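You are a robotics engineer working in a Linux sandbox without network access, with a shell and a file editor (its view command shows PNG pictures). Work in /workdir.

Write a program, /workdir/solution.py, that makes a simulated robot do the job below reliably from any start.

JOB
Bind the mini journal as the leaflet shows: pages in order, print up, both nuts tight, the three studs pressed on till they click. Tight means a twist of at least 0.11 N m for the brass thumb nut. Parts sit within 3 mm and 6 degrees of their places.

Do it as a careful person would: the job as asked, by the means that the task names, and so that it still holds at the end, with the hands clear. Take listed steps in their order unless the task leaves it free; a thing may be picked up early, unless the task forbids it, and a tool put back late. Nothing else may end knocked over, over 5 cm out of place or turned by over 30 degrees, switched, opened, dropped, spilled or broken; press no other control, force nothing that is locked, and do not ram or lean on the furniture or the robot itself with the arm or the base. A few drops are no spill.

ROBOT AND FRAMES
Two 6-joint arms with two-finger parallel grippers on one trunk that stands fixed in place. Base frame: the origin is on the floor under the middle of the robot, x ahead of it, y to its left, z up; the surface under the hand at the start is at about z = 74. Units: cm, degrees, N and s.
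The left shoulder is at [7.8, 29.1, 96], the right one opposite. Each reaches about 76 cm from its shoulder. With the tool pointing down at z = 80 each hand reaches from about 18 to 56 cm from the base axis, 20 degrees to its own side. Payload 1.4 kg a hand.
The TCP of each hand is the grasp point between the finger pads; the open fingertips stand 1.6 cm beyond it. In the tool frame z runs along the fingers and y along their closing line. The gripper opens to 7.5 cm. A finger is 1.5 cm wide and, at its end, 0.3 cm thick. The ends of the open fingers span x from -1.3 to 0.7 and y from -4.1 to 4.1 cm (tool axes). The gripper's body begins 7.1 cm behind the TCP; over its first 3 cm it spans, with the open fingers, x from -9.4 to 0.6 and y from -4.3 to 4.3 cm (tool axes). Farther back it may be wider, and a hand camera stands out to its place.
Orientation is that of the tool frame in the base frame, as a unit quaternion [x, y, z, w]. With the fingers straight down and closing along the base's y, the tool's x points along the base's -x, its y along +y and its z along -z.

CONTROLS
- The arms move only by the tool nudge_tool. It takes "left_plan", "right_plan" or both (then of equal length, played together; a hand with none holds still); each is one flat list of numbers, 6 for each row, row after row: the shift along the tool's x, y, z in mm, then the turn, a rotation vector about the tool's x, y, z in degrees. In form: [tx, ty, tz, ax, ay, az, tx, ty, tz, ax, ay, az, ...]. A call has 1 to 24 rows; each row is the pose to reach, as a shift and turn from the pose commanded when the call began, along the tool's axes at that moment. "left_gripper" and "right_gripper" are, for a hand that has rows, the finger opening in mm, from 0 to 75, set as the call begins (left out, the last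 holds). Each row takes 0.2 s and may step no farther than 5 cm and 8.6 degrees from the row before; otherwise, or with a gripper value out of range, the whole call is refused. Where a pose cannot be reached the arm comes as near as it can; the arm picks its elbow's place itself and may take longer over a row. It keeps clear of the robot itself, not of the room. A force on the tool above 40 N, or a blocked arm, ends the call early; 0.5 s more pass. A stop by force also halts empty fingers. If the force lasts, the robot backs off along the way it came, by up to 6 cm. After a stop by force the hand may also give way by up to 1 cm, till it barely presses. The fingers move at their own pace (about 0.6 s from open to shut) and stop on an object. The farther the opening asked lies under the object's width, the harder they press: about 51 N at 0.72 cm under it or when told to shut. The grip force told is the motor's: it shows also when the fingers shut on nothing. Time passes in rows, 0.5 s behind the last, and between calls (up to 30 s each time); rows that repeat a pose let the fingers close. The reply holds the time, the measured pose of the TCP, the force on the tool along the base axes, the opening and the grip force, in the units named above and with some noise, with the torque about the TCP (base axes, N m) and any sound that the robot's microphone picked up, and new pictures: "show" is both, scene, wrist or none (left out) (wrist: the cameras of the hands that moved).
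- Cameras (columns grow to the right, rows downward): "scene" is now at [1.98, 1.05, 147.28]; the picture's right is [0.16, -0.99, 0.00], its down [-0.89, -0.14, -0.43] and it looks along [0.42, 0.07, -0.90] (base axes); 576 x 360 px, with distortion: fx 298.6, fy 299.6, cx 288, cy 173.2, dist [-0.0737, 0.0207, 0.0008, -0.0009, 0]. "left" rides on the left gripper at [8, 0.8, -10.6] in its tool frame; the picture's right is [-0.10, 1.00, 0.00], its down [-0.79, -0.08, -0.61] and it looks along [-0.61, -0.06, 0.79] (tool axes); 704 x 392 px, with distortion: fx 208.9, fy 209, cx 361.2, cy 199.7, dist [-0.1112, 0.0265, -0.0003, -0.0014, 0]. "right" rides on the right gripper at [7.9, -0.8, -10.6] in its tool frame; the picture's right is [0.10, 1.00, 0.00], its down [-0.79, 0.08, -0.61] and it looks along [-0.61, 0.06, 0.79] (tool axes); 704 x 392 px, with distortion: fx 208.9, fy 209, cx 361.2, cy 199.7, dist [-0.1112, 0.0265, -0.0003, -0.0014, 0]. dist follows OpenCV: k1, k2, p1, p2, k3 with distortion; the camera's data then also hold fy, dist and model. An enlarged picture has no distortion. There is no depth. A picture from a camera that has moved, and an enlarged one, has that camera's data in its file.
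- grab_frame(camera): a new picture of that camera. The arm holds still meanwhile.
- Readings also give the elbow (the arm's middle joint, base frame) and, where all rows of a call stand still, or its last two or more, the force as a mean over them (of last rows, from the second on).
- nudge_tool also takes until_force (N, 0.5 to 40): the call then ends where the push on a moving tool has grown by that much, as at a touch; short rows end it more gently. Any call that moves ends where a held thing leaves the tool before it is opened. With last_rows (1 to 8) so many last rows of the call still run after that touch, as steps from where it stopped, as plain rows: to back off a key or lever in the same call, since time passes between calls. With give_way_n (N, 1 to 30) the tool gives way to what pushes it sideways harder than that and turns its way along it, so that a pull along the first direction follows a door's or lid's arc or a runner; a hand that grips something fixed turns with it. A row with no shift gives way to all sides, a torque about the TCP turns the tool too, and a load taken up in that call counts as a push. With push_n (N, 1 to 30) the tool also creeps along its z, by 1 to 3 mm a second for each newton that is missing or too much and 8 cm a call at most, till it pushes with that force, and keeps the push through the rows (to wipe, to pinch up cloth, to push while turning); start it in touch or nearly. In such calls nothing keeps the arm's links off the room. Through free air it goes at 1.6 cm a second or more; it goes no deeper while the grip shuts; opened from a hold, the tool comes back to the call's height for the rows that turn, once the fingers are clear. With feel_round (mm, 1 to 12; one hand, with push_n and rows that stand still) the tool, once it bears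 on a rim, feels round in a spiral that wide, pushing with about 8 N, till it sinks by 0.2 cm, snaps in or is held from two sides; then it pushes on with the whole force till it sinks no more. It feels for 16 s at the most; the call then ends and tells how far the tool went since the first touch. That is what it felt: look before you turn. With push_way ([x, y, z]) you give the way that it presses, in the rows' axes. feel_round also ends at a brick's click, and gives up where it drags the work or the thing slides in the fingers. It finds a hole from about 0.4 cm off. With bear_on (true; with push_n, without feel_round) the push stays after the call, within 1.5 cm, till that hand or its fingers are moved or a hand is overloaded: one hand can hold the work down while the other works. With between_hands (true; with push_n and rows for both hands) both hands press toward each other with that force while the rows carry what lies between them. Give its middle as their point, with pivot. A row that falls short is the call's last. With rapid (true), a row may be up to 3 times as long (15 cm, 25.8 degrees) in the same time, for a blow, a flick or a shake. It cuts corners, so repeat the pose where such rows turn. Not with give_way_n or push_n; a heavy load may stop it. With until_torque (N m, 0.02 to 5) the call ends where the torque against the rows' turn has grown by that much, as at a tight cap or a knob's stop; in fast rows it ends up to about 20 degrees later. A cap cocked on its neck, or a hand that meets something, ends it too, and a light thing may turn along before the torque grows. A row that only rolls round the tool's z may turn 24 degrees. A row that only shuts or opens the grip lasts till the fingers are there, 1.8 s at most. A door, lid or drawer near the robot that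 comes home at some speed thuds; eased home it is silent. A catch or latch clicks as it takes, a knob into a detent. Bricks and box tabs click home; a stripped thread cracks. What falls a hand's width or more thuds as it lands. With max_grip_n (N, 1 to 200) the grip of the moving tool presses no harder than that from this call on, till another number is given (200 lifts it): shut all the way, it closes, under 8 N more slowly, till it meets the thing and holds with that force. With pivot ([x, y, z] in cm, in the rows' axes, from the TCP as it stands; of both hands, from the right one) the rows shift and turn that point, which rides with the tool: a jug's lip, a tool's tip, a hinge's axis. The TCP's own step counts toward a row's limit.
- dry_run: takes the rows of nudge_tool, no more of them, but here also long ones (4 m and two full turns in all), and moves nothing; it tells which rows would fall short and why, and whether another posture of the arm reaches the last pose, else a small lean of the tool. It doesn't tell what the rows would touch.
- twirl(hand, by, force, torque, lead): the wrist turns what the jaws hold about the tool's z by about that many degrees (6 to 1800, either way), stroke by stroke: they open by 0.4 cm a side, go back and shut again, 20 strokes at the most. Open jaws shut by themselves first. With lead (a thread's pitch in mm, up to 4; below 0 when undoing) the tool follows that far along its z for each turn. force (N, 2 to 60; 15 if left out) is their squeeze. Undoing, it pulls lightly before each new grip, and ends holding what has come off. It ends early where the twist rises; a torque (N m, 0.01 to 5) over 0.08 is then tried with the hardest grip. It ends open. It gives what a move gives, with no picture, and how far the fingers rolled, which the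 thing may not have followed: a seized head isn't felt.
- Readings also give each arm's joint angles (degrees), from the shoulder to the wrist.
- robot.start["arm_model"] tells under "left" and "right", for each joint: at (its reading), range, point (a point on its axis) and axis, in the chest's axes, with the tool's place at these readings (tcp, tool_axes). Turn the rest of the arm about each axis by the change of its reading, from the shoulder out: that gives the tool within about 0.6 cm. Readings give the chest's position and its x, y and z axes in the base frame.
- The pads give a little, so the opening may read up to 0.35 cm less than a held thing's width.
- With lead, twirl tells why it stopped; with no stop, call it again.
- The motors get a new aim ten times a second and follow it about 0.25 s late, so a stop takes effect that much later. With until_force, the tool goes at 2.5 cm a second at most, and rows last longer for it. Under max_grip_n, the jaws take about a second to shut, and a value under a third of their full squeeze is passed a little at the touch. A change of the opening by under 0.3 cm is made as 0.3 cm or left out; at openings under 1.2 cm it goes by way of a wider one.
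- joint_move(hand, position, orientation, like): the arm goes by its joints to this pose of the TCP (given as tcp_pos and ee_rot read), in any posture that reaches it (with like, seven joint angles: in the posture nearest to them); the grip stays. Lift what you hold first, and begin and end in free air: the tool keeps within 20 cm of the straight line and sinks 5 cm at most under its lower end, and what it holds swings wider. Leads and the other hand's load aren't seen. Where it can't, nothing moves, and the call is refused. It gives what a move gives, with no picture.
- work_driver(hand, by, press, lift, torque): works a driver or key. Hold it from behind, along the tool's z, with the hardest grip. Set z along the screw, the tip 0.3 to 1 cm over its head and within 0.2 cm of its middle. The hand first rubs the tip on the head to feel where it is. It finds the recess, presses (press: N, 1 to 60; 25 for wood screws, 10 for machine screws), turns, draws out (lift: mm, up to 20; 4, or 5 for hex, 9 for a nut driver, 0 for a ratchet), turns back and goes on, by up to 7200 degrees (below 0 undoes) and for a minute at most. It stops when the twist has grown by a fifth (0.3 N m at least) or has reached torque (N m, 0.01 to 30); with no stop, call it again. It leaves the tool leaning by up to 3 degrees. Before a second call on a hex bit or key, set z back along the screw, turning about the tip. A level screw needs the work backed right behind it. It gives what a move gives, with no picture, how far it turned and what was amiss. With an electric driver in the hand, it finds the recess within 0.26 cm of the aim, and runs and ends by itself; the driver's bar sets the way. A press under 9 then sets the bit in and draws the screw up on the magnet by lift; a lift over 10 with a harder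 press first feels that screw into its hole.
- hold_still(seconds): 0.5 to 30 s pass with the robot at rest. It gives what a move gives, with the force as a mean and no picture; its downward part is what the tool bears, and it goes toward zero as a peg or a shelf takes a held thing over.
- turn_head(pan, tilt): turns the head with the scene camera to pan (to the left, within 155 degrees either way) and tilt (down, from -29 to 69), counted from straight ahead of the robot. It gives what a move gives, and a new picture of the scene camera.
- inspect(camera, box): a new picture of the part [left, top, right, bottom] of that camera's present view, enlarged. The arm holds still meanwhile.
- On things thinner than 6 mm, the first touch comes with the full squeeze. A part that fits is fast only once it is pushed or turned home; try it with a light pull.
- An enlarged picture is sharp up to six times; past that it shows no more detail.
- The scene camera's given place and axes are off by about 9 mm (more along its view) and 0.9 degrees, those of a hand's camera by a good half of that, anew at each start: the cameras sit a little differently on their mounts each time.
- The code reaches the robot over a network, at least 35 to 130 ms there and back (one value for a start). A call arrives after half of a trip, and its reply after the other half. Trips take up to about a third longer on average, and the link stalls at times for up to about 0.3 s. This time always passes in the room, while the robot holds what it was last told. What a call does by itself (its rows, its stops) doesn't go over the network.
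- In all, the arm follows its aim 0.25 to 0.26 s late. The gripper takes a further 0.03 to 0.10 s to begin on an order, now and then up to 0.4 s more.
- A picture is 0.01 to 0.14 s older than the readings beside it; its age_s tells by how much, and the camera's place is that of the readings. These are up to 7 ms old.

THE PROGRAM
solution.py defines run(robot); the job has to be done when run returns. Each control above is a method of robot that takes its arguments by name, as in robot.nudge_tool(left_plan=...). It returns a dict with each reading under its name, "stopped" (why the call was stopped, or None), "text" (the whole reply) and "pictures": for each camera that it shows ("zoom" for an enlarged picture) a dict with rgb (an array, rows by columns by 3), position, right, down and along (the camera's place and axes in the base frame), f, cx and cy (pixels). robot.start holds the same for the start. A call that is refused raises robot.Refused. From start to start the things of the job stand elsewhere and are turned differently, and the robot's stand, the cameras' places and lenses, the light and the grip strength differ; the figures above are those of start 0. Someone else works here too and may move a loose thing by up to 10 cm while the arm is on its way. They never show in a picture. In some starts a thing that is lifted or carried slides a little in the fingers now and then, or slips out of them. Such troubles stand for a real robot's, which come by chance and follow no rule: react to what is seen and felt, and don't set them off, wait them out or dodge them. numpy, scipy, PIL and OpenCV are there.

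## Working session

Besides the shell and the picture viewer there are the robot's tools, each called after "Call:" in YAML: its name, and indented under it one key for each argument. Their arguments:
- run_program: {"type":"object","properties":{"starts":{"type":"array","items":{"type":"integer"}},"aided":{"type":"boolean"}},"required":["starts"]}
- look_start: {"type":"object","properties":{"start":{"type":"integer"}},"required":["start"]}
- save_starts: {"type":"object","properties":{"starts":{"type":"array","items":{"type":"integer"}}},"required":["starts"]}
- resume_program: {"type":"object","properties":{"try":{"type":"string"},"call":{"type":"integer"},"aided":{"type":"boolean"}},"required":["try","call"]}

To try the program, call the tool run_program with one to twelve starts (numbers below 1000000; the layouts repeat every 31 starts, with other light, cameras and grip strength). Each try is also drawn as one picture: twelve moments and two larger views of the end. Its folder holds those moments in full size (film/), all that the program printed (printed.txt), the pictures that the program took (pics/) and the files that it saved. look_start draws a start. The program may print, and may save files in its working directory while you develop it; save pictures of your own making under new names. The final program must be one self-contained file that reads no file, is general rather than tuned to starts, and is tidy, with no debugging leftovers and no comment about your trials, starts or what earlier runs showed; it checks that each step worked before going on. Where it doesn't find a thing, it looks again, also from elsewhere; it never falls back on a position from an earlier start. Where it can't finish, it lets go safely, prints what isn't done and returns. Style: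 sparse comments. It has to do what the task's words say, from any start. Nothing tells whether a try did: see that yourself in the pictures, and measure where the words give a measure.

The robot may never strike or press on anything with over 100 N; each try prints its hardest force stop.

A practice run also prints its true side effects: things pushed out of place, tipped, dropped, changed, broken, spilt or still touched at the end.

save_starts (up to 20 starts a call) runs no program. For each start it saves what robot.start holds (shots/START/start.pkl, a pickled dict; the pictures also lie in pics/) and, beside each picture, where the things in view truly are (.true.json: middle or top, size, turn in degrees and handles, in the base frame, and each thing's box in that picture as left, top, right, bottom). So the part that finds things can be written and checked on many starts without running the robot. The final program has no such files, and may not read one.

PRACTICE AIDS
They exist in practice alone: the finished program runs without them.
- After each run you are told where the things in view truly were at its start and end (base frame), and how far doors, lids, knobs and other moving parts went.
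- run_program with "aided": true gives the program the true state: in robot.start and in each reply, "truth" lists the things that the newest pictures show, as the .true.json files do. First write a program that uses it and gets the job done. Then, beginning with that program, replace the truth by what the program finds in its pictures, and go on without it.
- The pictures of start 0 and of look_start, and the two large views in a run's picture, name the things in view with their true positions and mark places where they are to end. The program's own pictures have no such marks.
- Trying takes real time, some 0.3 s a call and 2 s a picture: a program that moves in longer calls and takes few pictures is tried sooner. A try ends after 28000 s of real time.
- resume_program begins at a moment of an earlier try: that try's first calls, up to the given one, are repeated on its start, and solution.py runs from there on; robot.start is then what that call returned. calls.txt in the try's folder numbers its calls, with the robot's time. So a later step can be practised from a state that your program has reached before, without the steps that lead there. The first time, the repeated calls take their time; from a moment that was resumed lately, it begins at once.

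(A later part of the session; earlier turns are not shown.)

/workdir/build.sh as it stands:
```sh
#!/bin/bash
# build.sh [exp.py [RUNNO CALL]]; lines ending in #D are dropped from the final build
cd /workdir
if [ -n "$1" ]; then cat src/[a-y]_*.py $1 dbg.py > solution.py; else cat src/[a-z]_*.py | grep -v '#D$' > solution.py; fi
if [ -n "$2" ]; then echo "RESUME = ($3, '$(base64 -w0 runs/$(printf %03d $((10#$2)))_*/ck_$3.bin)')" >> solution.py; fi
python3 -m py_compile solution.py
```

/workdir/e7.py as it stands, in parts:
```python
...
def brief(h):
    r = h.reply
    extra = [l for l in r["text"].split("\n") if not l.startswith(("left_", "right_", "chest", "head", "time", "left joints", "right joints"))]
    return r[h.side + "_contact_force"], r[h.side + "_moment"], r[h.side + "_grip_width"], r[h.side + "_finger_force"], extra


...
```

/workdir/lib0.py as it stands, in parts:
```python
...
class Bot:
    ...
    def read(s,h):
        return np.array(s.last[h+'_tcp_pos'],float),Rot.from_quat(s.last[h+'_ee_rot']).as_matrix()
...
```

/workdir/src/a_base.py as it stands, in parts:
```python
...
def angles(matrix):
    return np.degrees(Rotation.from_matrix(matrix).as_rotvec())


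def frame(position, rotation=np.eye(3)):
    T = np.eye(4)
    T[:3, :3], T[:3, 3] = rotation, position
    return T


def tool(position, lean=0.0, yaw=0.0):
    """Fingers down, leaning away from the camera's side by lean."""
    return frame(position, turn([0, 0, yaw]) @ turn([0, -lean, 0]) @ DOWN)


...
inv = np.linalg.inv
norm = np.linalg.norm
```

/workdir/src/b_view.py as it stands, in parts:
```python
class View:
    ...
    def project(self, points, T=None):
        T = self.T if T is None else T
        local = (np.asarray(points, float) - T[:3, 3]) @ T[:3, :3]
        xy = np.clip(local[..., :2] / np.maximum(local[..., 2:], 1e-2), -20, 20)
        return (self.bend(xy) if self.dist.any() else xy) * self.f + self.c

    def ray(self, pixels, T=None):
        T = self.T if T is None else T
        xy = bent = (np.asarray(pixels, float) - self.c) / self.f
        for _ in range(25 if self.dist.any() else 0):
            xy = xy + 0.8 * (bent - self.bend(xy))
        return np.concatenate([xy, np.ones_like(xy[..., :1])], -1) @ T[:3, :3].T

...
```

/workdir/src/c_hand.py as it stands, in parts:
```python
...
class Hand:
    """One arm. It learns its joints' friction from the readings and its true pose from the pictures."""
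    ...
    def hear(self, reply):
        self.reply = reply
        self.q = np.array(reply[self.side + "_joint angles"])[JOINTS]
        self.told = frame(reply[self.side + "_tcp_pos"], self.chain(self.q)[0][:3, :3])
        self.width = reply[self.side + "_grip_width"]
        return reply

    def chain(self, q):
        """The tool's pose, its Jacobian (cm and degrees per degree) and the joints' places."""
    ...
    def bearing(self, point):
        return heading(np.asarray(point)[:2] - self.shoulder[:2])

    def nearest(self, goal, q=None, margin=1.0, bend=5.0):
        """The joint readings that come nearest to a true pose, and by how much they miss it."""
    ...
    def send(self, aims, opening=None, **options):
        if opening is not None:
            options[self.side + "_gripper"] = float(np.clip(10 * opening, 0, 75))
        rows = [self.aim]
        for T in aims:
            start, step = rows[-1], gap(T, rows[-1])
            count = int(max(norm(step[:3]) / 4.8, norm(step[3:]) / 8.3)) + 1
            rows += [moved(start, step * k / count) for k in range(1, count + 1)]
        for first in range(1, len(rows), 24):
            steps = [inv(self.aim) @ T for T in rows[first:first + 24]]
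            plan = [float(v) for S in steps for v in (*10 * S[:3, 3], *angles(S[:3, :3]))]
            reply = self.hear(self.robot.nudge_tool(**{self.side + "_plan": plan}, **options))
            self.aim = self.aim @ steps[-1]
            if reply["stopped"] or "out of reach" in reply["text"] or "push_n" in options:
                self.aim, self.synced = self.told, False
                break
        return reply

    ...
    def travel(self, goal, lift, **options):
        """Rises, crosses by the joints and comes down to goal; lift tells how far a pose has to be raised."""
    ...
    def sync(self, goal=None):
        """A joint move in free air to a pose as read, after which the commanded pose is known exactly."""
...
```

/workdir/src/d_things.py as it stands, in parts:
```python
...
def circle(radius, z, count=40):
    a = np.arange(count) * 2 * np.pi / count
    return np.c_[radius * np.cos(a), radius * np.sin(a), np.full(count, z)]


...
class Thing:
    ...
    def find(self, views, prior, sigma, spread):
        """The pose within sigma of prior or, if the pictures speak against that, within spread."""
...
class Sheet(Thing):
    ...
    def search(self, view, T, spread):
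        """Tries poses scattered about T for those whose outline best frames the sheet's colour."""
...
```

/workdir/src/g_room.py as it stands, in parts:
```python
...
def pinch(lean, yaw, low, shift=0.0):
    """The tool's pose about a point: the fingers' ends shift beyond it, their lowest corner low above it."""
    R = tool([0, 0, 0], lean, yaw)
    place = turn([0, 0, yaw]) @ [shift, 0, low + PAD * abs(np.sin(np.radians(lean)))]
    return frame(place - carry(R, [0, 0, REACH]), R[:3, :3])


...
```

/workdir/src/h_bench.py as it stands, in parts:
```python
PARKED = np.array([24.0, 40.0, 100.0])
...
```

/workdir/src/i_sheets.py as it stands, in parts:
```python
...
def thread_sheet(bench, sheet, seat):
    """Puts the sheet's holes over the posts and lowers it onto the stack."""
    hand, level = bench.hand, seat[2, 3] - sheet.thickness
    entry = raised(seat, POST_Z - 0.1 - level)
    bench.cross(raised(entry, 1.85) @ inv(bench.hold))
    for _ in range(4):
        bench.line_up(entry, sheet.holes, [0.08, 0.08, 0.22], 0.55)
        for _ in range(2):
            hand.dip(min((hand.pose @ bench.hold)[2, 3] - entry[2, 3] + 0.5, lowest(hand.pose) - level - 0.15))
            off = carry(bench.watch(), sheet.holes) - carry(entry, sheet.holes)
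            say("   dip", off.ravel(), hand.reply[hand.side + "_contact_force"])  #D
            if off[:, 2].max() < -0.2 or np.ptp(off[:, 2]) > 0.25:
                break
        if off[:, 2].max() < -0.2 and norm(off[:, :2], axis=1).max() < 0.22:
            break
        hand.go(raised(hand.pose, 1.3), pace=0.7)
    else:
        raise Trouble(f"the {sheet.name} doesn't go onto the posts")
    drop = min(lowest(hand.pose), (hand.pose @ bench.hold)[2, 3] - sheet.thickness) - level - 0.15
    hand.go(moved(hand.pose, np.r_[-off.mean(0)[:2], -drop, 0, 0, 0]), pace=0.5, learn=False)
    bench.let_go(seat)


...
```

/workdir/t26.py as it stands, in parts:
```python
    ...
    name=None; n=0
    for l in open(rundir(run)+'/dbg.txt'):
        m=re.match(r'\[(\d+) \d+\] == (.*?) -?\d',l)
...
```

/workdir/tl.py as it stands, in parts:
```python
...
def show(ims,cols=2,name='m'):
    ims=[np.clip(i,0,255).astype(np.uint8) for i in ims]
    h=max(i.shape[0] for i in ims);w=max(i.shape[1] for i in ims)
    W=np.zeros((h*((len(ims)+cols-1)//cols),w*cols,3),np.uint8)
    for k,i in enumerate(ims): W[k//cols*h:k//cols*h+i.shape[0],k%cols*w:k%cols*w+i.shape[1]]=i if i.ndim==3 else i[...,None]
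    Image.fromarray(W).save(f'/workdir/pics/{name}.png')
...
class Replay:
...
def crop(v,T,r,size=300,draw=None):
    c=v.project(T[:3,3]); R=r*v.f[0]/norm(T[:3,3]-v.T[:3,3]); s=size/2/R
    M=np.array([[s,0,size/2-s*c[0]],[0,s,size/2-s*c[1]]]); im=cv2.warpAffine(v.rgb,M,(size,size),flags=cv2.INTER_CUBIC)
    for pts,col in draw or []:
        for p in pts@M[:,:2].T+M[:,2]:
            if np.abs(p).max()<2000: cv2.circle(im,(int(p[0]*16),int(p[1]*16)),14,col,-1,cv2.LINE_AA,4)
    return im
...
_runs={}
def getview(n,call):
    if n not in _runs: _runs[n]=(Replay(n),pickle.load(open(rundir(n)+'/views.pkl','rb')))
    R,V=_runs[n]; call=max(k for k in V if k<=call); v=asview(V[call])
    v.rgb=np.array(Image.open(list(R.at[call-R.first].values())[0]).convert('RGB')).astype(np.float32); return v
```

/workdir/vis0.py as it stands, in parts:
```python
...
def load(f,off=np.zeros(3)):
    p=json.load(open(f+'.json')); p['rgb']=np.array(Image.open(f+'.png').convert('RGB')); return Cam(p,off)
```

Call:
run_program:
  starts: [0,10,23,25,30]
  aided: true

```text
start 0: the program ran to its end; ended at 137 s after 87 calls; force stops 0; side effects: none; picture: runs/037_start0/film.png
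truly, at the start (base frame, cm): red page middle [30.0, 31.5, 75.8], turned -90.0 degrees; yellow page middle [45.0, -5.4, 75.8], turned -90.0 degrees; blue page middle [45.0, 40.5, 75.8], turned -90.0 degrees; brown page middle [30.0, -14.4, 75.8], turned -90.0 degrees; pink page middle [45.0, 22.5, 75.8], turned -90.0 degrees; green page middle [30.0, 40.6, 75.8], turned -90.0 degrees; orange page middle [30.0, -5.5, 75.8], turned -90.0 degrees; purple page middle [45.0, 31.6, 75.8], turned -90.0 degrees; teal page middle [30.0, 22.5, 75.8], turned -90.0 degrees; rose-printed cover middle [45.0, -14.5, 76.0], turned -90.0 degrees; dark spine strip middle [45.0, -23.0, 75.8], turned -90.0 degrees; red cover stud middle [21.6, 4.7, 74.9], turned -86.0 degrees; green cover stud middle [25.3, 0.6, 75.3], turned 70.0 degrees; blue cover stud middle [23.5, -31.2, 74.4], turned 1.0 degrees; brass thumb nut middle [28.9, -0.1, 75.6], turned 48.0 degrees; brass thumb nut middle [53.5, 13.9, 74.8], turned 90.0 degrees
truly, at the end (base frame, cm): red page middle [30.0, 31.5, 75.8], turned -90.0 degrees; yellow page middle [45.0, -5.4, 75.8], turned -90.0 degrees; blue page middle [45.0, 40.5, 75.8], turned -90.0 degrees; brown page middle [30.0, -14.4, 75.8], turned -90.0 degrees; pink page middle [45.0, 22.5, 75.8], turned -90.0 degrees; green page middle [30.0, 40.6, 75.8], turned -90.0 degrees; orange page middle [30.0, -5.5, 75.8], turned -90.0 degrees; purple page middle [45.0, 31.6, 75.8], turned -90.0 degrees; teal page middle [30.0, 22.5, 75.8], turned -90.0 degrees; rose-printed cover middle [45.0, -14.5, 76.0], turned -90.0 degrees; dark spine strip middle [45.0, -23.0, 75.8], turned -90.0 degrees; red cover stud middle [21.6, 4.7, 74.9], turned -86.0 degrees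; green cover stud middle [25.3, 0.6, 75.3], turned 70.0 degrees; blue cover stud middle [23.5, -31.2, 74.4], turned 1.0 degrees; brass thumb nut middle [28.9, -0.1, 75.6], turned 48.0 degrees; brass thumb nut middle [53.5, 13.9, 74.8], turned 90.0 degrees

start 10: the program ran to its end; ended at 133 s after 89 calls; force stops 0; side effects: none; picture: runs/037_start10/film.png
truly, at the start (base frame, cm): red page middle [35.0, 31.5, 75.8], turned -90.0 degrees; yellow page middle [50.0, -5.4, 75.8], turned -90.0 degrees; blue page middle [50.0, 40.5, 75.8], turned -90.0 degrees; brown page middle [35.0, -14.5, 75.8], turned -90.0 degrees; pink page middle [50.0, 22.5, 75.8], turned -90.0 degrees; green page middle [35.0, 40.6, 75.8], turned -90.0 degrees; orange page middle [35.0, -5.5, 75.8], turned -90.0 degrees; purple page middle [50.0, 31.6, 75.8], turned -90.0 degrees; teal page middle [35.0, 22.5, 75.8], turned -90.0 degrees; rose-printed cover middle [50.0, -14.5, 76.0], turned -90.0 degrees; dark spine strip middle [50.0, -23.0, 75.8], turned -90.0 degrees; red cover stud middle [58.4, 5.3, 74.9], turned -92.0 degrees; green cover stud middle [26.0, 2.3, 74.4], turned -130.0 degrees; blue cover stud middle [42.1, -30.6, 74.4], turned 159.0 degrees; brass thumb nut middle [60.5, -6.9, 74.7], turned 125.0 degrees; brass thumb nut middle [34.0, -0.4, 75.6], turned -5.0 degrees
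truly, at the end (base frame, cm): red page middle [35.0, 31.5, 75.8], turned -90.0 degrees; yellow page middle [50.0, -5.4, 75.8], turned -90.0 degrees; blue page middle [50.0, 40.5, 75.8], turned -90.0 degrees; brown page middle [35.0, -14.5, 75.8], turned -90.0 degrees; pink page middle [50.0, 22.5, 75.8], turned -90.0 degrees; green page middle [35.0, 40.6, 75.8], turned -90.0 degrees; orange page middle [35.0, -5.5, 75.8], turned -90.0 degrees; purple page middle [50.0, 31.6, 75.8], turned -90.0 degrees; teal page middle [35.0, 22.5, 75.8], turned -90.0 degrees; rose-printed cover middle [50.0, -14.5, 76.0], turned -90.0 degrees; dark spine strip middle [50.0, -23.0, 75.8], turned -90.0 degrees; red cover stud middle [58.4, 5.3, 74.9], turned -92.0 degrees; green cover stud middle [26.0, 2.3, 74.4], turned -130.0 degrees; blue cover stud middle [42.1, -30.6, 74.4], turned 159.0 degrees; brass thumb nut middle [60.5, -6.9, 74.7], turned 125.0 degrees; brass thumb nut middle [34.0, -0.4, 75.6], turned -5.0 degrees

start 23: the program ran to its end; ended at 154 s after 98 calls; force stops 0; side effects: none; picture: runs/037_start23/film.png
truly, at the start (base frame, cm): red page middle [40.0, 21.5, 75.8], turned -90.0 degrees; yellow page middle [55.0, -15.4, 75.8], turned -90.0 degrees; blue page middle [55.0, 30.5, 75.8], turned -90.0 degrees; brown page middle [40.0, -24.5, 75.8], turned -90.0 degrees; pink page middle [55.0, 12.5, 75.8], turned -90.0 degrees; green page middle [40.0, 30.6, 75.8], turned -90.0 degrees; orange page middle [40.0, -15.5, 75.8], turned -90.0 degrees; purple page middle [55.0, 21.6, 75.8], turned -90.0 degrees; teal page middle [40.0, 12.5, 75.8], turned -90.0 degrees; rose-printed cover middle [55.0, -24.5, 76.0], turned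 -90.0 degrees; dark spine strip middle [55.0, -33.0, 75.8], turned -90.0 degrees; red cover stud middle [58.7, -8.7, 75.3], turned -69.0 degrees; green cover stud middle [51.9, -9.0, 75.3], turned 155.0 degrees; blue cover stud middle [32.0, -37.9, 74.7], turned -75.0 degrees; brass thumb nut middle [37.7, 1.4, 75.6], turned 153.0 degrees; brass thumb nut middle [41.9, -9.0, 75.6], turned 95.0 degrees
truly, at the end (base frame, cm): red page middle [40.0, 21.5, 75.8], turned -90.0 degrees; yellow page middle [55.0, -15.4, 75.8], turned -90.0 degrees; blue page middle [55.0, 30.5, 75.8], turned -90.0 degrees; brown page middle [40.0, -24.5, 75.8], turned -90.0 degrees; pink page middle [55.0, 12.5, 75.8], turned -90.0 degrees; green page middle [40.0, 30.6, 75.8], turned -90.0 degrees; orange page middle [40.0, -15.5, 75.8], turned -90.0 degrees; purple page middle [55.0, 21.6, 75.8], turned -90.0 degrees; teal page middle [40.0, 12.5, 75.8], turned -90.0 degrees; rose-printed cover middle [55.0, -24.5, 76.0], turned -90.0 degrees; dark spine strip middle [55.0, -33.0, 75.8], turned -90.0 degrees; red cover stud middle [58.7, -8.7, 75.3], turned -69.0 degrees; green cover stud middle [51.9, -9.0, 75.3], turned 155.0 degrees; blue cover stud middle [32.0, -37.9, 74.7], turned -75.0 degrees; brass thumb nut middle [37.7, 1.4, 75.6], turned 153.0 degrees; brass thumb nut middle [41.9, -9.0, 75.6], turned 95.0 degrees

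start 25: the program ran to its end; ended at 126 s after 78 calls; force stops 0; side effects: none; picture: runs/037_start25/film.png
truly, at the start (base frame, cm): red page middle [45.0, 31.5, 75.8], turned -90.0 degrees; yellow page middle [60.0, -5.4, 75.8], turned -90.0 degrees; blue page middle [60.0, 40.5, 75.8], turned -90.0 degrees; brown page middle [45.0, -14.4, 75.8], turned -90.0 degrees; pink page middle [60.0, 22.5, 75.8], turned -90.0 degrees; green page middle [45.0, 40.6, 75.8], turned -90.0 degrees; orange page middle [45.0, -5.5, 75.8], turned -90.0 degrees; purple page middle [60.0, 31.6, 75.8], turned -90.0 degrees; teal page middle [45.0, 22.5, 75.8], turned -90.0 degrees; rose-printed cover middle [60.0, -14.5, 76.0], turned -90.0 degrees; dark spine strip middle [60.0, -23.0, 75.8], turned -90.0 degrees; red cover stud middle [36.3, -7.8, 74.4], turned -99.0 degrees; green cover stud middle [48.1, 1.0, 75.3], turned -68.0 degrees; blue cover stud middle [51.7, -26.7, 75.3], turned 72.0 degrees; brass thumb nut middle [69.3, 0.3, 74.7], turned 64.0 degrees; brass thumb nut middle [35.9, -0.9, 74.8], turned -85.0 degrees
truly, at the end (base frame, cm): red page middle [45.0, 31.5, 75.8], turned -90.0 degrees; yellow page middle [60.0, -5.4, 75.8], turned -90.0 degrees; blue page middle [60.0, 40.5, 75.8], turned -90.0 degrees; brown page middle [45.0, -14.4, 75.8], turned -90.0 degrees; pink page middle [60.0, 22.5, 75.8], turned -90.0 degrees; green page middle [45.0, 40.6, 75.8], turned -90.0 degrees; orange page middle [45.0, -5.5, 75.8], turned -90.0 degrees; purple page middle [60.0, 31.6, 75.8], turned -90.0 degrees; teal page middle [45.0, 22.5, 75.8], turned -90.0 degrees; rose-printed cover middle [60.0, -14.5, 76.0], turned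 -90.0 degrees; dark spine strip middle [60.0, -23.0, 75.8], turned -90.0 degrees; red cover stud middle [36.3, -7.8, 74.4], turned -99.0 degrees; green cover stud middle [48.1, 1.0, 75.3], turned -68.0 degrees; blue cover stud middle [51.7, -26.7, 75.3], turned 72.0 degrees; brass thumb nut middle [35.9, -0.9, 74.8], turned -85.0 degrees; journal back board middle [52.5, 8.5, 79.5], turned -90.0 degrees

start 30: the program ran to its end; ended at 143 s after 96 calls; force stops 0; side effects: none; picture: runs/037_start30/film.png
truly, at the start (base frame, cm): red page middle [40.0, 16.5, 75.8], turned -90.0 degrees; yellow page middle [55.0, -20.4, 75.8], turned -90.0 degrees; blue page middle [55.0, 25.5, 75.8], turned -90.0 degrees; brown page middle [40.0, -29.4, 75.8], turned -90.0 degrees; pink page middle [55.0, 7.5, 75.8], turned -90.0 degrees; green page middle [40.0, 25.6, 75.8], turned -90.0 degrees; orange page middle [40.0, -20.5, 75.8], turned -90.0 degrees; purple page middle [55.0, 16.6, 75.8], turned -90.0 degrees; teal page middle [40.0, 7.5, 75.8], turned -90.0 degrees; rose-printed cover middle [55.0, -29.5, 76.0], turned -90.0 degrees; dark spine strip middle [55.0, -38.0, 75.8], turned -90.0 degrees; red cover stud middle [61.9, -5.9, 75.3], turned 23.0 degrees; green cover stud middle [35.9, -11.4, 75.3], turned -170.0 degrees; blue cover stud middle [35.6, -46.2, 74.4], turned -37.0 degrees; brass thumb nut middle [63.5, -16.8, 74.7], turned -177.0 degrees; brass thumb nut middle [41.7, -14.0, 75.6], turned 69.0 degrees
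truly, at the end (base frame, cm): red page middle [40.0, 16.5, 75.8], turned -90.0 degrees; yellow page middle [55.0, -20.4, 75.8], turned -90.0 degrees; blue page middle [55.0, 25.5, 75.8], turned -90.0 degrees; brown page middle [40.0, -29.4, 75.8], turned -90.0 degrees; pink page middle [55.0, 7.5, 75.8], turned -90.0 degrees; green page middle [40.0, 25.6, 75.8], turned -90.0 degrees; orange page middle [40.0, -20.5, 75.8], turned -90.0 degrees; purple page middle [55.0, 16.6, 75.8], turned -90.0 degrees; teal page middle [40.0, 7.5, 75.8], turned -90.0 degrees; rose-printed cover middle [55.0, -29.5, 76.0], turned -90.0 degrees; dark spine strip middle [55.0, -38.0, 75.8], turned -90.0 degrees; red cover stud middle [61.9, -5.9, 75.3], turned 23.0 degrees; green cover stud middle [35.9, -11.4, 75.3], turned -170.0 degrees; blue cover stud middle [35.6, -46.2, 74.4], turned -37.0 degrees; brass thumb nut middle [63.5, -16.8, 74.7], turned -177.0 degrees; brass thumb nut middle [41.7, -14.0, 75.6], turned 69.0 degrees
```

```bash
cd /workdir; cat > t25.py <<'E'
exec(open('tl.py').read())
import re
res={}
for f in glob.glob('runs/037_*/dbg.txt'):
    for l in open(f):
        m=re.search(r'GRIP (\w) (\S+) \[(.*)\] (\S+) (\S+)',l)
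        if m: res.setdefault(m.group(1),[]).append([float(m.group(2)),*map(float,m.group(3).split()),float(m.group(5))])
for k,a in res.items():
    a=np.array(a); print(k,len(a),'rms',np.sqrt((a[:,1:7]**2).mean(0)),'max',np.abs(a[:,1:7]).max(0),a[:,-1].mean())
pics=[]
for d in sorted(glob.glob('runs/03[67]_*')):
    run=d[6:8]+'_'+d.split('start')[1]; R=None
    for l in open(d+'/dbg.txt'):
        m=re.match(r'\[(\d+) \d+\] PIC (.*) \| (\S+) (\S+) (\S+) \| (\w+) (\d+) (\d+)',l)
        if m:
            c=int(m.group(1)); R=R or Replay(run); p=np.array([float(m.group(i)) for i in (3,4,5)])
            o=np.array(re.search(r'\] o \[(.*?)\]',open(d+'/dbg.txt').read()).group(1).split(),float)
            best=None
            for _,_,r in R.log[c::-1]:
                t=[x for x in r.get('truth') or [] if x['name']==m.group(2) and norm(np.array(x['centre'])-o-p)<1]
                if t: best=t[0]; break
            pics.append(dict(run=run,call=c,name=m.group(2),p=p,tilt=best['tilt'] if best else None,yaw=best['yaw'] if best else None,lean=int(m.group(7)),support=int(m.group(8))))
pickle.dump(pics,open('pics36.pkl','wb')); print(len(pics))
odd=[a for a in pics if a['tilt']]
ims=[]
for a in odd:
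    v=getview(a['run'],a['call']); im=np.ascontiguousarray(crop(v,frame(a['p']),2.2,200)); cv2.putText(im,f"{a['run']} t{a['tilt']} l{a['lean']} s{a['support']}",(2,12),0,0.42,(255,255,0)); ims.append(im)
show(ims,8)
E
python3 t25.py
```

```text
a 28 rms [0.05 0.16 0.69 0.38 0.   0.  ] max [0.1 0.5 2.9 1.  0.  0. ] 0.9928571428571429
b 28 rms [0.06 0.15 0.41 0.33 0.02 0.  ] max [0.1 0.6 1.3 1.1 0.1 0. ] 0.975
c 28 rms [0.05 0.1  0.36 0.29 0.   0.  ] max [0.1 0.2 1.5 1.  0.  0. ] 1.5964285714285715
157
```

View /workdir/pics/m.png

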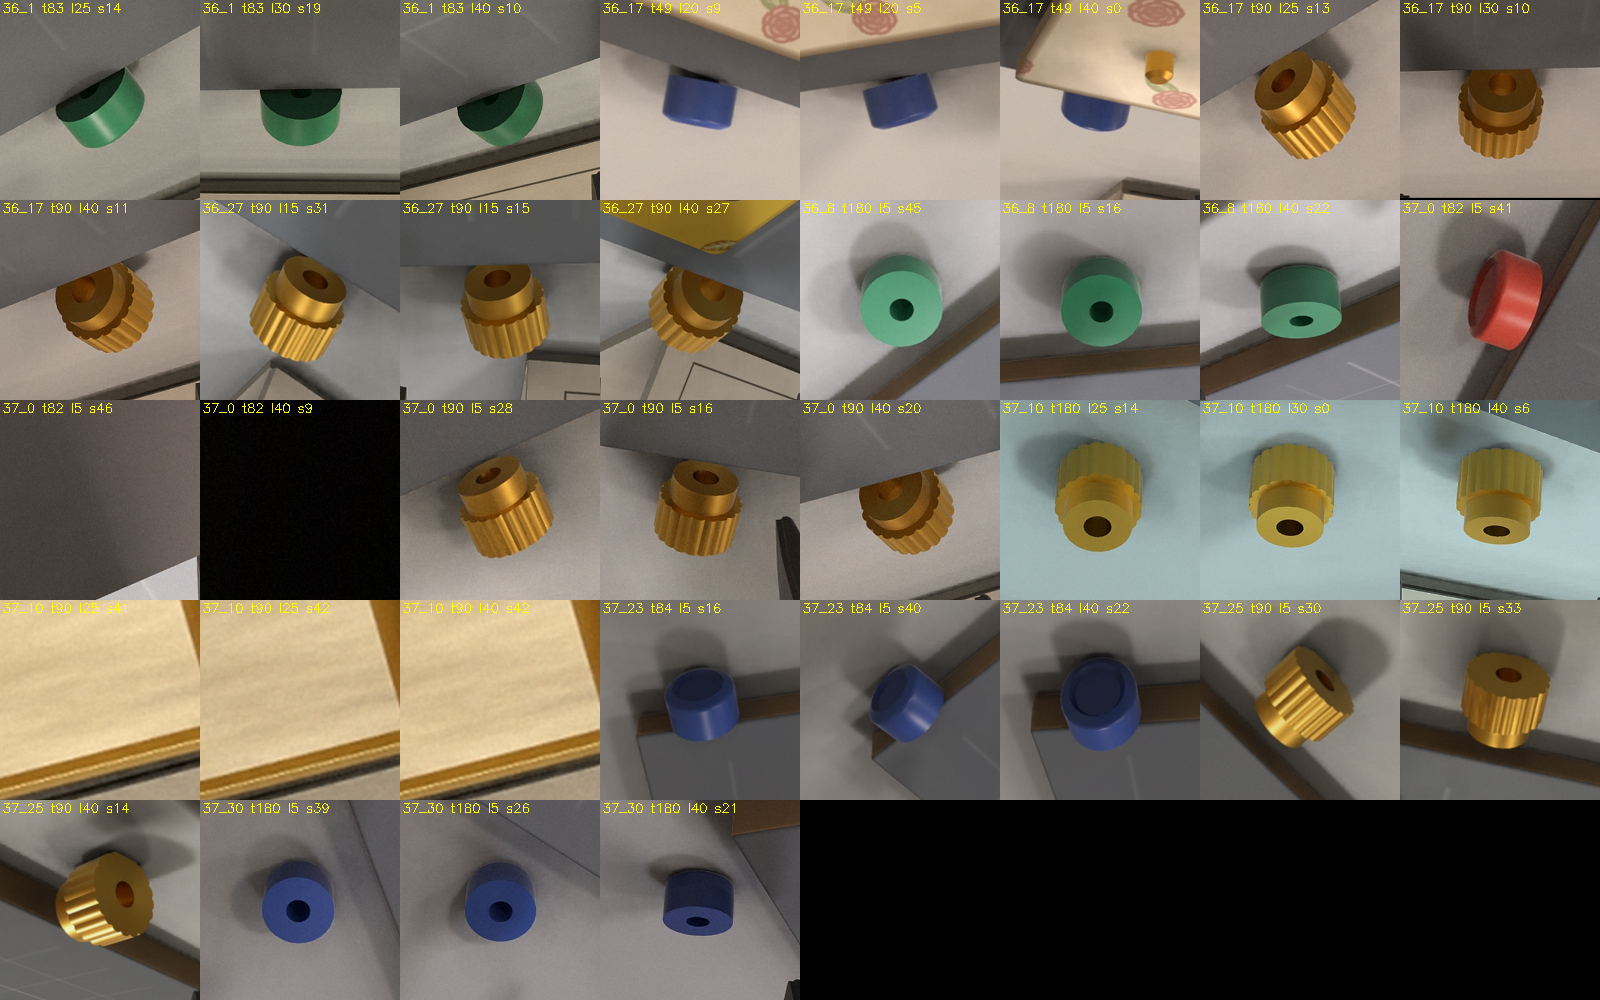

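```bash
cd /workdir; grep -v GRIP runs/037_start10/dbg.txt | cut -c1-220 | tail -32;  grep "red cover stud |" runs/037_start0/dbg.txt; cat > t25.py <<'E'
exec(open('tl.py').read())
pics=pickle.load(open('pics36.pkl','rb'))
ims=[]
for a in pics:
    if a['run'] in ('37_10','37_0') and 'red' in a['name']:
        v=getview(a['run'],a['call']-1); print(a,v.T[:3,3]); im=np.ascontiguousarray(v.rgb); cv2.circle(im,tuple(int(x) for x in v.project(a['p'])),12,(255,255,0),1); ims.append(cv2.resize(im,None,fx=.7,fy=.7))
        R=_runs[a['run']][0]; print(R.log[a['call']-2][2]['text'][-300:])
show(ims,3)
E
python3 t25.py | cut -c1-330
```

```text
[15 26] posts [-3.59  1.93] [3.34 1.92] 0.83 0.7 71
[23 42] posts [-3.6   1.93] [3.59 1.94] 0.8 0.7 79
[23 42] o [42.5  8.5  0. ] [[  1.    -0.01   0.   -42.06]
 [  0.01   1.     0.    -8.92]
 [  0.     0.     1.    -0.  ]
 [  0.     0.     0.     1.  ]]
[23 42] near nut [ 17.86 -15.39  74.7 ] 0.24
[23 42] far nut [-8.44 -8.84 75.6 ] 0.42
[23 42] blue stud [ -0.34 -39.08  74.45] 0.28
[23 42] green stud [-16.44  -6.18  74.45] 0.36
[23 42] red stud [16.35 -3.12 74.45] 0.3
[28 48] known [('red cover stud', array([15.9, -3.2, 74.9]), 90), ('green cover stud', array([-16.5,  -6.2,  74.4]), 0), ('blue cover stud', array([ -0.4, -39.1,  74.4]), 0), ('brass thumb nut', array([ 18. , -15.4,  74.
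[31 58] PIC blue cover stud | -0.4 -39.1 74.4 | right 5 34
[34 62] PIC blue cover stud | -0.4 -39.1 74.4 | right 5 25
[37 67] PIC blue cover stud | -0.4 -39.1 74.4 | right 40 23
[41 74] PIC brass thumb nut | 18.0 -15.4 74.7 | right 25 14
[44 77] PIC brass thumb nut | 18.0 -15.4 74.7 | right 30 0
[59 96] PIC brass thumb nut | 18.0 -15.4 74.7 | right 40 6
[62 100] PIC brass thumb nut | -8.5 -8.9 75.6 | right 5 48
[65 103] PIC brass thumb nut | -8.5 -8.9 75.6 | right 5 62
[68 108] PIC brass thumb nut | -8.5 -8.9 75.6 | right 40 42
[74 122] PIC green cover stud | -16.5 -6.2 74.4 | left 5 43
[77 126] PIC green cover stud | -16.5 -6.2 74.4 | left 5 48
[80 129] PIC green cover stud | -16.5 -6.2 74.4 | left 40 35
[83 130] PIC red cover stud | 15.9 -3.2 74.9 | left 25 41
[86 132] PIC red cover stud | 15.9 -3.2 74.9 | left 25 42
[89 133] PIC red cover stud | 15.9 -3.2 74.9 | left 40 42
[59 102] PIC red cover stud | -15.9 -3.8 74.9 | left 5 41
[62 105] PIC red cover stud | -15.9 -3.8 74.9 | left 5 46
[65 108] PIC red cover stud | -15.9 -3.8 74.9 | left 40 9
{'run': '37_0', 'call': 59, 'name': 'red cover stud', 'p': array([-15.9,  -3.8,  74.9]), 'tilt': 82, 'yaw': -86.0, 'lean': 5, 'support': 41} [-19.68   4.1   91.47]
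orce: 0.2
right_joint angles: [-25.0, -9.3, 0.0, 107.8, 80.4, 89.2, -27.1]
right_elbow: [3.99, -29.0, 122.1]
left joints allow a turn about the tool's z of: [40.0, -120.0]
chest position: [-0.02, -0.01, 96.0]
chest axes: [[1.0, 0.0, 0.0], [0.0, 1.0, 0.0], [0.0, 0.0, 1.0]]
head pan, tilt: [7.9, 64.0]
{'run': '37_0', 'call': 62, 'name': 'red cover stud', 'p': array([-15.9,  -3.8,  74.9]), 'tilt': 82, 'yaw': -86.0, 'lean': 5, 'support': 46} [-23.73   0.53  89.41]
force: 0.1
right_joint angles: [-25.0, -9.2, 0.0, 107.8, 80.4, 89.2, -27.1]
right_elbow: [3.99, -29.0, 122.1]
left joints allow a turn about the tool's z of: [30.0, -80.0]
chest position: [-0.02, -0.01, 96.0]
chest axes: [[1.0, 0.0, 0.0], [0.0, 1.0, 0.0], [0.0, 0.0, 1.0]]
head pan, tilt: [7.9, 64.0]
{'run': '37_0', 'call': 65, 'name': 'red cover stud', 'p': array([-15.9,  -3.8,  74.9]), 'tilt': 82, 'yaw': -86.0, 'lean': 40, 'support': 9} [-22.79   8.07  87.01]
_force: 0.2
right_joint angles: [-25.0, -9.2, 0.0, 107.8, 80.4, 89.2, -27.1]
right_elbow: [3.99, -29.0, 122.1]
left joints allow a turn about the tool's z of: [0.0, -80.0]
chest position: [-0.02, -0.01, 96.0]
chest axes: [[1.0, 0.0, 0.0], [0.0, 1.0, 0.0], [0.0, 0.0, 1.0]]
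head pan, tilt: [7.9, 64.0]
{'run': '37_10', 'call': 83, 'name': 'red cover stud', 'p': array([15.9, -3.2, 74.9]), 'tilt': 90, 'yaw': -92.0, 'lean': 25, 'support': 41} [-23.95   5.51  85.18]
er_force: 0.1
right_joint angles: [-24.1, -5.4, 0.0, 105.0, 78.8, 90.3, -25.8]
right_elbow: [5.5, -29.81, 122.3]
left joints allow a turn about the tool's z of: [70.0, 0.0]
chest position: [-0.0, -0.0, 96.01]
chest axes: [[1.0, 0.0, 0.0], [0.0, 1.0, 0.0], [0.0, 0.0, 1.0]]
head pan, tilt: [8.0, 64.1]
{'run': '37_10', 'call': 86, 'name': 'red cover stud', 'p': array([15.9, -3.2, 74.9]), 'tilt': 90, 'yaw': -92.0, 'lean': 25, 'support': 42} [-24.     5.62  85.05]
er_force: 0.0
right_joint angles: [-24.1, -5.4, 0.0, 105.0, 78.8, 90.3, -25.8]
right_elbow: [5.5, -29.81, 122.3]
left joints allow a turn about the tool's z of: [70.0, 0.0]
chest position: [-0.0, -0.0, 96.01]
chest axes: [[1.0, 0.0, 0.0], [0.0, 1.0, 0.0], [0.0, 0.0, 1.0]]
head pan, tilt: [8.0, 64.1]
{'run': '37_10', 'call': 89, 'name': 'red cover stud', 'p': array([15.9, -3.2, 74.9]), 'tilt': 90, 'yaw': -92.0, 'lean': 40, 'support': 42} [-24.01   5.62  85.04]
er_force: 0.0
right_joint angles: [-24.1, -5.4, 0.0, 105.0, 78.8, 90.3, -25.8]
right_elbow: [5.5, -29.81, 122.3]
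left joints allow a turn about the tool's z of: [70.0, 0.0]
chest position: [-0.0, -0.0, 96.01]
chest axes: [[1.0, 0.0, 0.0], [0.0, 1.0, 0.0], [0.0, 0.0, 1.0]]
head pan, tilt: [8.0, 64.1]
```

View /workdir/pics/m.png

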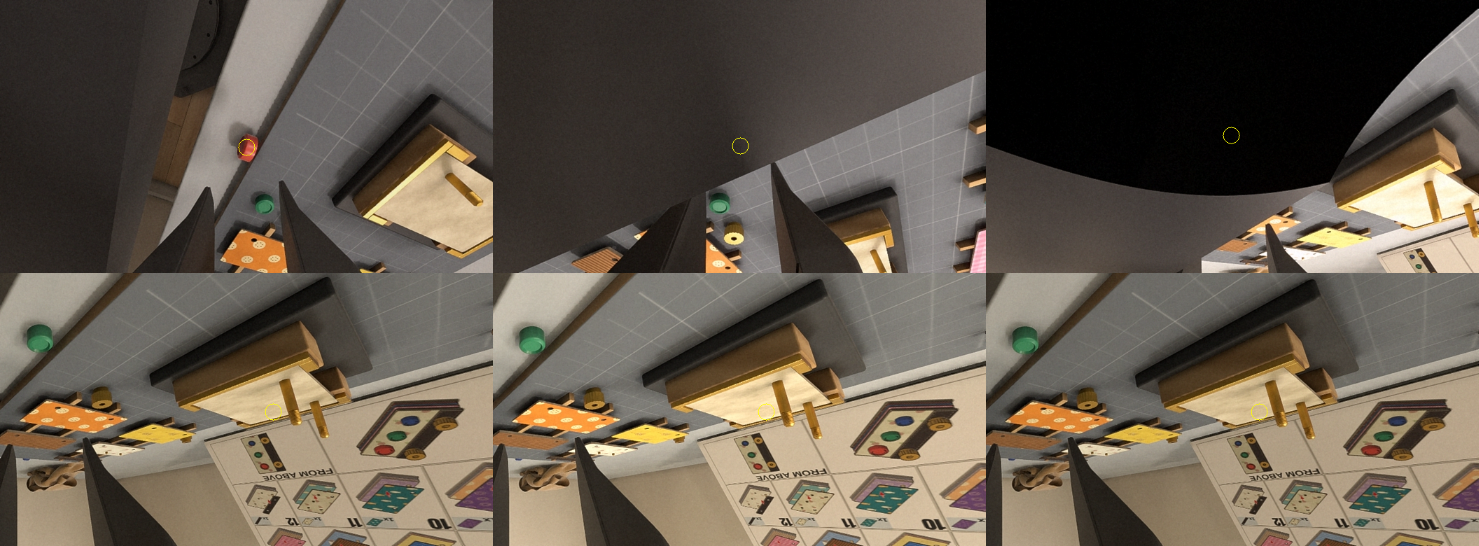

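```bash
cd /workdir && cat > t25.py <<'E'
exec(open('tl.py').read())
for d in sorted(glob.glob('runs/03[4-7]_*')):
    run=d[6:8]+'_'+d.split('start')[1]; R=Replay(run)
    for i,(n,k,r) in enumerate(R.log):
        if n=='nudge_tool' and 'text' in r:
            s='left' if 'left_plan' in k else 'right'
            t=r['text']; j=t.find('time_s:')
            extra=[l for l in t.split('\n') if not l.startswith(('left_','right_','time_s','chest','head pan','left joints','right joints','truth'))]
            if extra: print(run,i,s,len(k[s+'_plan'])//6,r[s+'_tcp_pos'],r[s+'_joint angles'],r[s+'_contact_force'],' | '.join(extra)[:260])
E
python3 t25.py | cut -c1-420 | head -40; cat shots/0/pics/000_scene.json | head -3
```

```text
35_10 84 left 19 [44.25, 11.13, 85.11] [23.4, 48.3, 0.0, 65.6, 65.9, 89.1, 24.9] [0.0, -0.6, -0.7] stopped in row 16 (left hand): the held thing left the tool; the commanded pose is now the measured one
35_30 423 right 8 [47.27, -4.82, 84.21] [30.4, 53.2, 0.0, 57.7, 59.7, 94.8, 29.6] [3.3, 1.8, 0.5] stopped in row 4 (right hand): the held thing left the tool; the commanded pose is now the measured one
36_14 86 left 17 [25.28, 10.57, 83.62] [42.6, -11.4, 0.0, 157.6, -5.9, 85.5, -0.2] [1.0, -1.0, 0.3] left hand out of reach, approached as far as the arm can: row 11 (row 11: the arm would meet the robot's body; short by 0.2 cm and 4.0 degrees)
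36_14 97 left 15 [29.43, 20.53, 83.59] [18.5, -17.9, 0.0, 162.4, -5.0, 84.0, -2.3] [1.4, -1.0, -0.6] left hand out of reach, approached as far as the arm can: row 10 (row 10: the arm would meet the robot's body; short by 0.1 cm and 4.0 degrees)
36_17 103 left 15 [29.03, 14.39, 84.06] [34.1, -12.7, 0.0, 159.0, -8.8, 91.0, 4.1] [1.0, -1.4, -0.1] left hand out of reach, approached as far as the arm can: row 10 (row 10: the arm would meet the robot's body; short by 0.1 cm and 2.0 degrees)
36_27 29 right 14 [23.9, -31.41, 86.85] [-0.8, -12.1, 0.0, 140.7, 44.3, 93.0, -3.8] [2.0, -0.9, 0.2] right hand out of reach, approached as far as the arm can: row 8 (row 8: the arm would meet the robot's body; short by 0.5 cm and 0.0 degrees)
36_27 32 right 12 [23.88, -31.38, 86.97] [-0.7, -13.0, 0.0, 141.1, 44.2, 93.0, -3.8] [-0.1, -0.6, 0.6] right hand out of reach, approached as far as the arm can: row 1 (row 1: the arm would meet the robot's body; short by 0.1 cm and 0.0 degrees)
36_27 37 right 24 [23.87, -31.42, 86.95] [-0.7, -13.0, 0.0, 141.1, 44.2, 93.1, -3.9] [0.4, 0.0, -0.1] right hand out of reach, approached as far as the arm can: row 1 (row 1: the arm would meet the robot's body; short by 0.1 cm and 0.0 degrees)
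37_0 33 right 13 [23.94, -30.94, 82.84] [-4.8, -4.9, 0.0, 145.5, 33.7, 88.4, 1.8] [-0.2, 0.5, -0.4] right hand out of reach, approached as far as the arm can: row 3 (row 3: the arm would meet the robot's body; short by 0.2 cm and 1.0 degrees)
37_0 54 left 16 [24.07, 0.76, 83.61] [57.4, 4.2, 0.0, 144.1, -9.4, 88.8, 2.2] [1.2, -1.5, 0.7] left hand out of reach, approached as far as the arm can: row 12 (row 12: the arm would meet the robot's body; short by 3.2 cm and 2.0 degrees)
37_0 63 left 18 [20.43, 4.5, 83.72] [59.2, -6.5, 0.0, 153.0, -5.6, 88.9, 4.2] [0.4, -0.8, -1.0] left hand out of reach, approached as far as the arm can: row 12 (row 12: the arm would meet the robot's body; short by 0.2 cm and 4.0 degrees)
37_10 78 left 18 [25.42, 3.21, 83.05] [53.3, 3.2, 0.0, 146.1, -9.0, 89.0, 1.8] [0.8, -1.1, -1.2] left hand out of reach, approached as far as the arm can: row 12 (row 12: the arm would meet the robot's body; short by 0.1 cm and 1.0 degrees)
37_10 81 left 23 [25.43, 3.18, 83.05] [53.3, 3.2, 0.0, 146.2, -9.2, 89.0, 1.7] [1.4, -0.9, -0.2] left hand out of reach, approached as far as the arm can: row 1 (row 1: the arm would meet the robot's body; short by 0.6 cm and 1.0 degrees)
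37_10 84 left 24 [25.39, 3.27, 82.92] [53.3, 3.2, 0.0, 146.6, -9.7, 88.9, 1.6] [0.6, -0.2, 0.5] left hand out of reach, approached as far as the arm can: row 1 (row 1: the arm would meet the robot's body; short by 0.6 cm and 1.0 degrees)
37_10 87 left 19 [25.37, 3.26, 82.93] [53.3, 3.2, 0.0, 146.6, -9.7, 89.0, 1.6] [1.1, -0.9, -0.3] left hand out of reach, approached as far as the arm can: row 1 (row 1: the arm would meet the robot's body; short by 0.2 cm and 1.0 degrees)
37_23 34 right 17 [31.52, -37.51, 82.21] [-16.2, -8.8, 0.0, 158.5, -7.1, 90.3, 0.2] [0.7, -0.5, 0.1] right hand out of reach, approached as far as the arm can: row 12 (row 12: the arm would meet the robot's body; short by 2.3 cm and 2.0 degrees)
{"position": [1.98, 1.05, 147.28], "right": [0.1572, -0.9876, 0.0], "down": [-0.8923, -0.142, -0.4286], "along": [0.4233, 0.0674, -0.9035], "f": 298.6, "cx": 288.0, "cy": 173.2, "fy": 299.6, "dist": [-0.0737, 0.0207, 0.0008, -0.0009, 0], "model": "radial", "age_s": 0.034}
```

View /workdir/runs/037_start0/film.png

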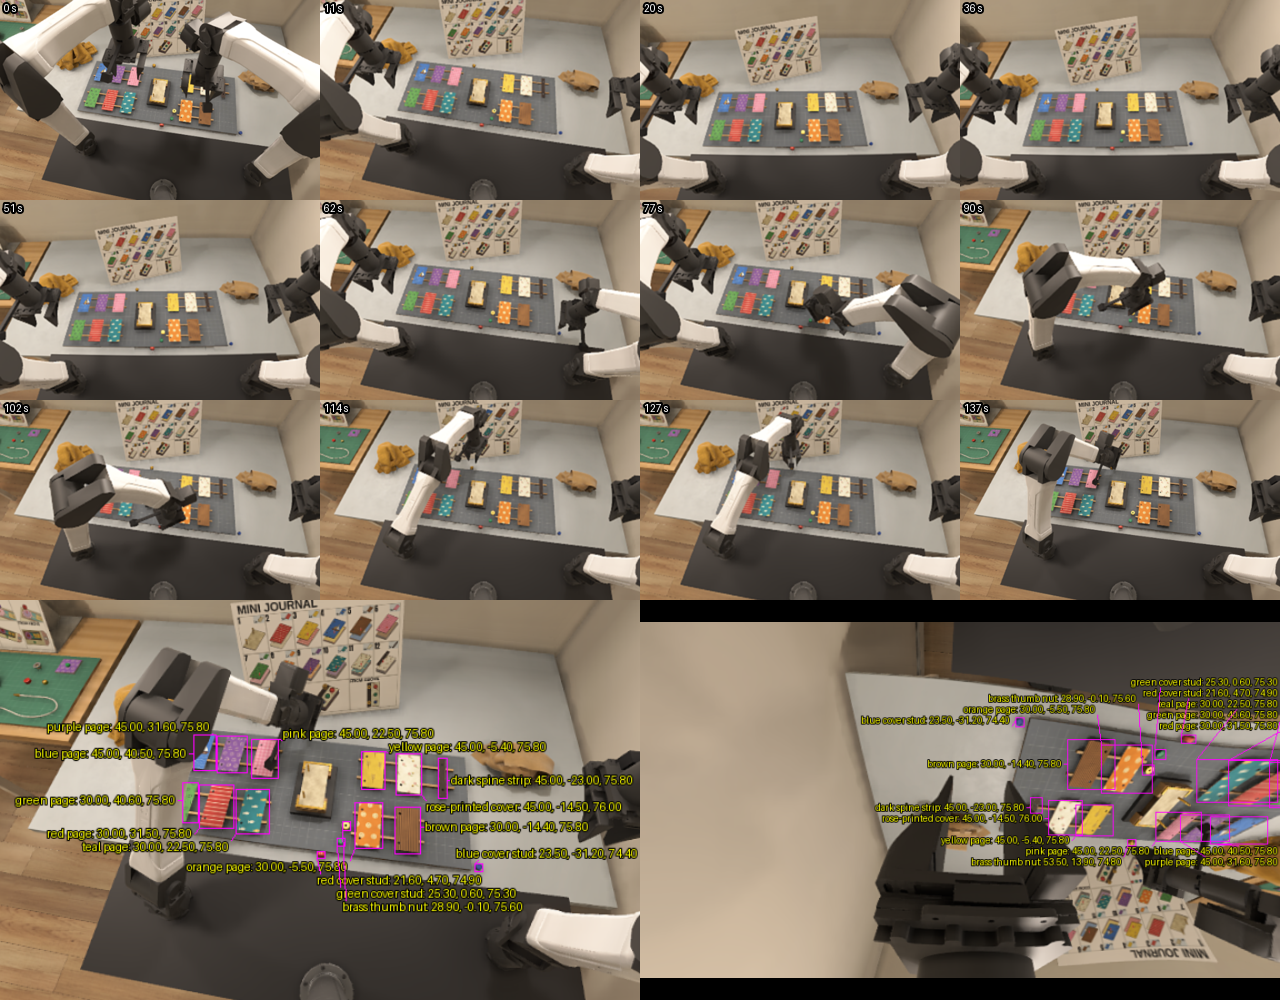

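```bash
cd /workdir && cat > t25.py <<'E'
exec(open('tl.py').read())
o=np.array([37.5,8.5,0])
for c,pts in ((58,[(197,0),(150,150),(108,272),(172,0),(130,130),(82,272)]),(61,[(800-493,152),(985-493,72),(510-493,270)]),(64,[(700-0,0)])):
    v=getview('37_0',c); print(c,v.T[:3,3]+o)
    for p in pts:
        d=v.ray(np.array(p)/0.7); print('  slope dx/dz',d[0]/d[2], [round(float((v.T[0,3]+o[0]+d[0]/d[2]*(z-v.T[2,3]))),1) for z in (86,84,82,80,78,76)])
E
python3 t25.py; cat > x3.py <<'E'


def main(robot):
    hand = Hand(robot, "right")
    for h in (Hand(robot, "left"), hand):
        h.travel(tool(PARKED * [1, h.sign, 1]), lambda T: 0, opening=4)
        h.sync()
    hand.travel(tool([40, -25, 88], 5), lambda T: 0)
    hand.sync()
    random, out = np.random.default_rng(1), []
    while len(out) < 1500:
        p = np.array([random.uniform(19, 36), random.uniform(-50, 14), random.uniform(74.3, 84)])
        lean, dyaw = random.uniform(-40, 50), random.uniform(-110, 110)
        goal = frame(p) @ pinch(lean, hand.bearing(p) + dyaw, 0)
        q, miss = hand.nearest(goal)
        if miss > 0.02:
            continue
        rows = [hand.chain(hand.q + (q - hand.q) * s)[0] for s in (0.25, 0.5, 0.75, 0.9, 1.0)]
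        steps = [inv(hand.aim) @ T for T in rows]
        try:
            r = robot.dry_run(right_plan=[float(v) for S in steps for v in (*10 * S[:3, 3], *angles(S[:3, :3]))])
            out.append((p, lean, dyaw, goal, q, r["text"]))
        except robot.Refused as e:
            out.append((p, lean, dyaw, goal, q, "REFUSED " + str(e)))
    pickle.dump(out, open("dry.pkl", "wb"))
E
./build.sh x3.py
```

```text
58 [17.82 12.6  91.47]
  slope dx/dz 0.12726823121366201 [17.1, 16.9, 16.6, 16.4, 16.1, 15.9]
  slope dx/dz 0.16005531494391306 [16.9, 16.6, 16.3, 16.0, 15.7, 15.3]
  slope dx/dz 0.24796552461209734 [16.5, 16.0, 15.5, 15.0, 14.5, 14.0]
  slope dx/dz 0.19638754128736566 [16.7, 16.4, 16.0, 15.6, 15.2, 14.8]
  slope dx/dz 0.2542836803900261 [16.4, 15.9, 15.4, 14.9, 14.4, 13.9]
  slope dx/dz 0.4177858304656945 [15.5, 14.7, 13.9, 13.0, 12.2, 11.4]
61 [13.77  9.03 89.41]
  slope dx/dz -0.7102883139777104 [16.2, 17.6, 19.0, 20.5, 21.9, 23.3]
  slope dx/dz -0.7097075332239736 [16.2, 17.6, 19.0, 20.5, 21.9, 23.3]
  slope dx/dz -0.6460941120857735 [16.0, 17.3, 18.6, 19.9, 21.1, 22.4]
64 [14.71 16.57 87.01]
  slope dx/dz -1.6270736013780591 [16.3, 19.6, 22.9, 26.1, 29.4, 32.6]
```

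Call:
run_program:
  starts: [0]
  aided: true

```text
start 0: the program ran to its end; ended at 122 s after 1507 calls; force stops 0; side effects: none; picture: runs/038_start0/film.png
truly, at the start (base frame, cm): red page middle [30.0, 31.5, 75.8], turned -90.0 degrees; yellow page middle [45.0, -5.4, 75.8], turned -90.0 degrees; blue page middle [45.0, 40.5, 75.8], turned -90.0 degrees; brown page middle [30.0, -14.4, 75.8], turned -90.0 degrees; pink page middle [45.0, 22.5, 75.8], turned -90.0 degrees; green page middle [30.0, 40.6, 75.8], turned -90.0 degrees; orange page middle [30.0, -5.5, 75.8], turned -90.0 degrees; purple page middle [45.0, 31.6, 75.8], turned -90.0 degrees; teal page middle [30.0, 22.5, 75.8], turned -90.0 degrees; rose-printed cover middle [45.0, -14.5, 76.0], turned -90.0 degrees; dark spine strip middle [45.0, -23.0, 75.8], turned -90.0 degrees; red cover stud middle [21.6, 4.7, 74.9], turned -86.0 degrees; green cover stud middle [25.3, 0.6, 75.3], turned 70.0 degrees; blue cover stud middle [23.5, -31.2, 74.4], turned 1.0 degrees; brass thumb nut middle [28.9, -0.1, 75.6], turned 48.0 degrees; brass thumb nut middle [53.5, 13.9, 74.8], turned 90.0 degrees
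truly, at the end (base frame, cm): red page middle [30.0, 31.5, 75.8], turned -90.0 degrees; yellow page middle [45.0, -5.4, 75.8], turned -90.0 degrees; blue page middle [45.0, 40.5, 75.8], turned -90.0 degrees; brown page middle [30.0, -14.4, 75.8], turned -90.0 degrees; pink page middle [45.0, 22.5, 75.8], turned -90.0 degrees; green page middle [30.0, 40.6, 75.8], turned -90.0 degrees; orange page middle [30.0, -5.5, 75.8], turned -90.0 degrees; purple page middle [45.0, 31.6, 75.8], turned -90.0 degrees; teal page middle [30.0, 22.5, 75.8], turned -90.0 degrees; rose-printed cover middle [45.0, -14.5, 76.0], turned -90.0 degrees; dark spine strip middle [45.0, -23.0, 75.8], turned -90.0 degrees; red cover stud middle [21.6, 4.7, 74.9], turned -86.0 degrees; green cover stud middle [25.3, 0.6, 75.3], turned 70.0 degrees; blue cover stud middle [23.5, -31.2, 74.4], turned 1.0 degrees; brass thumb nut middle [28.9, -0.1, 75.6], turned 48.0 degrees; brass thumb nut middle [53.5, 13.9, 74.8], turned 90.0 degrees
```

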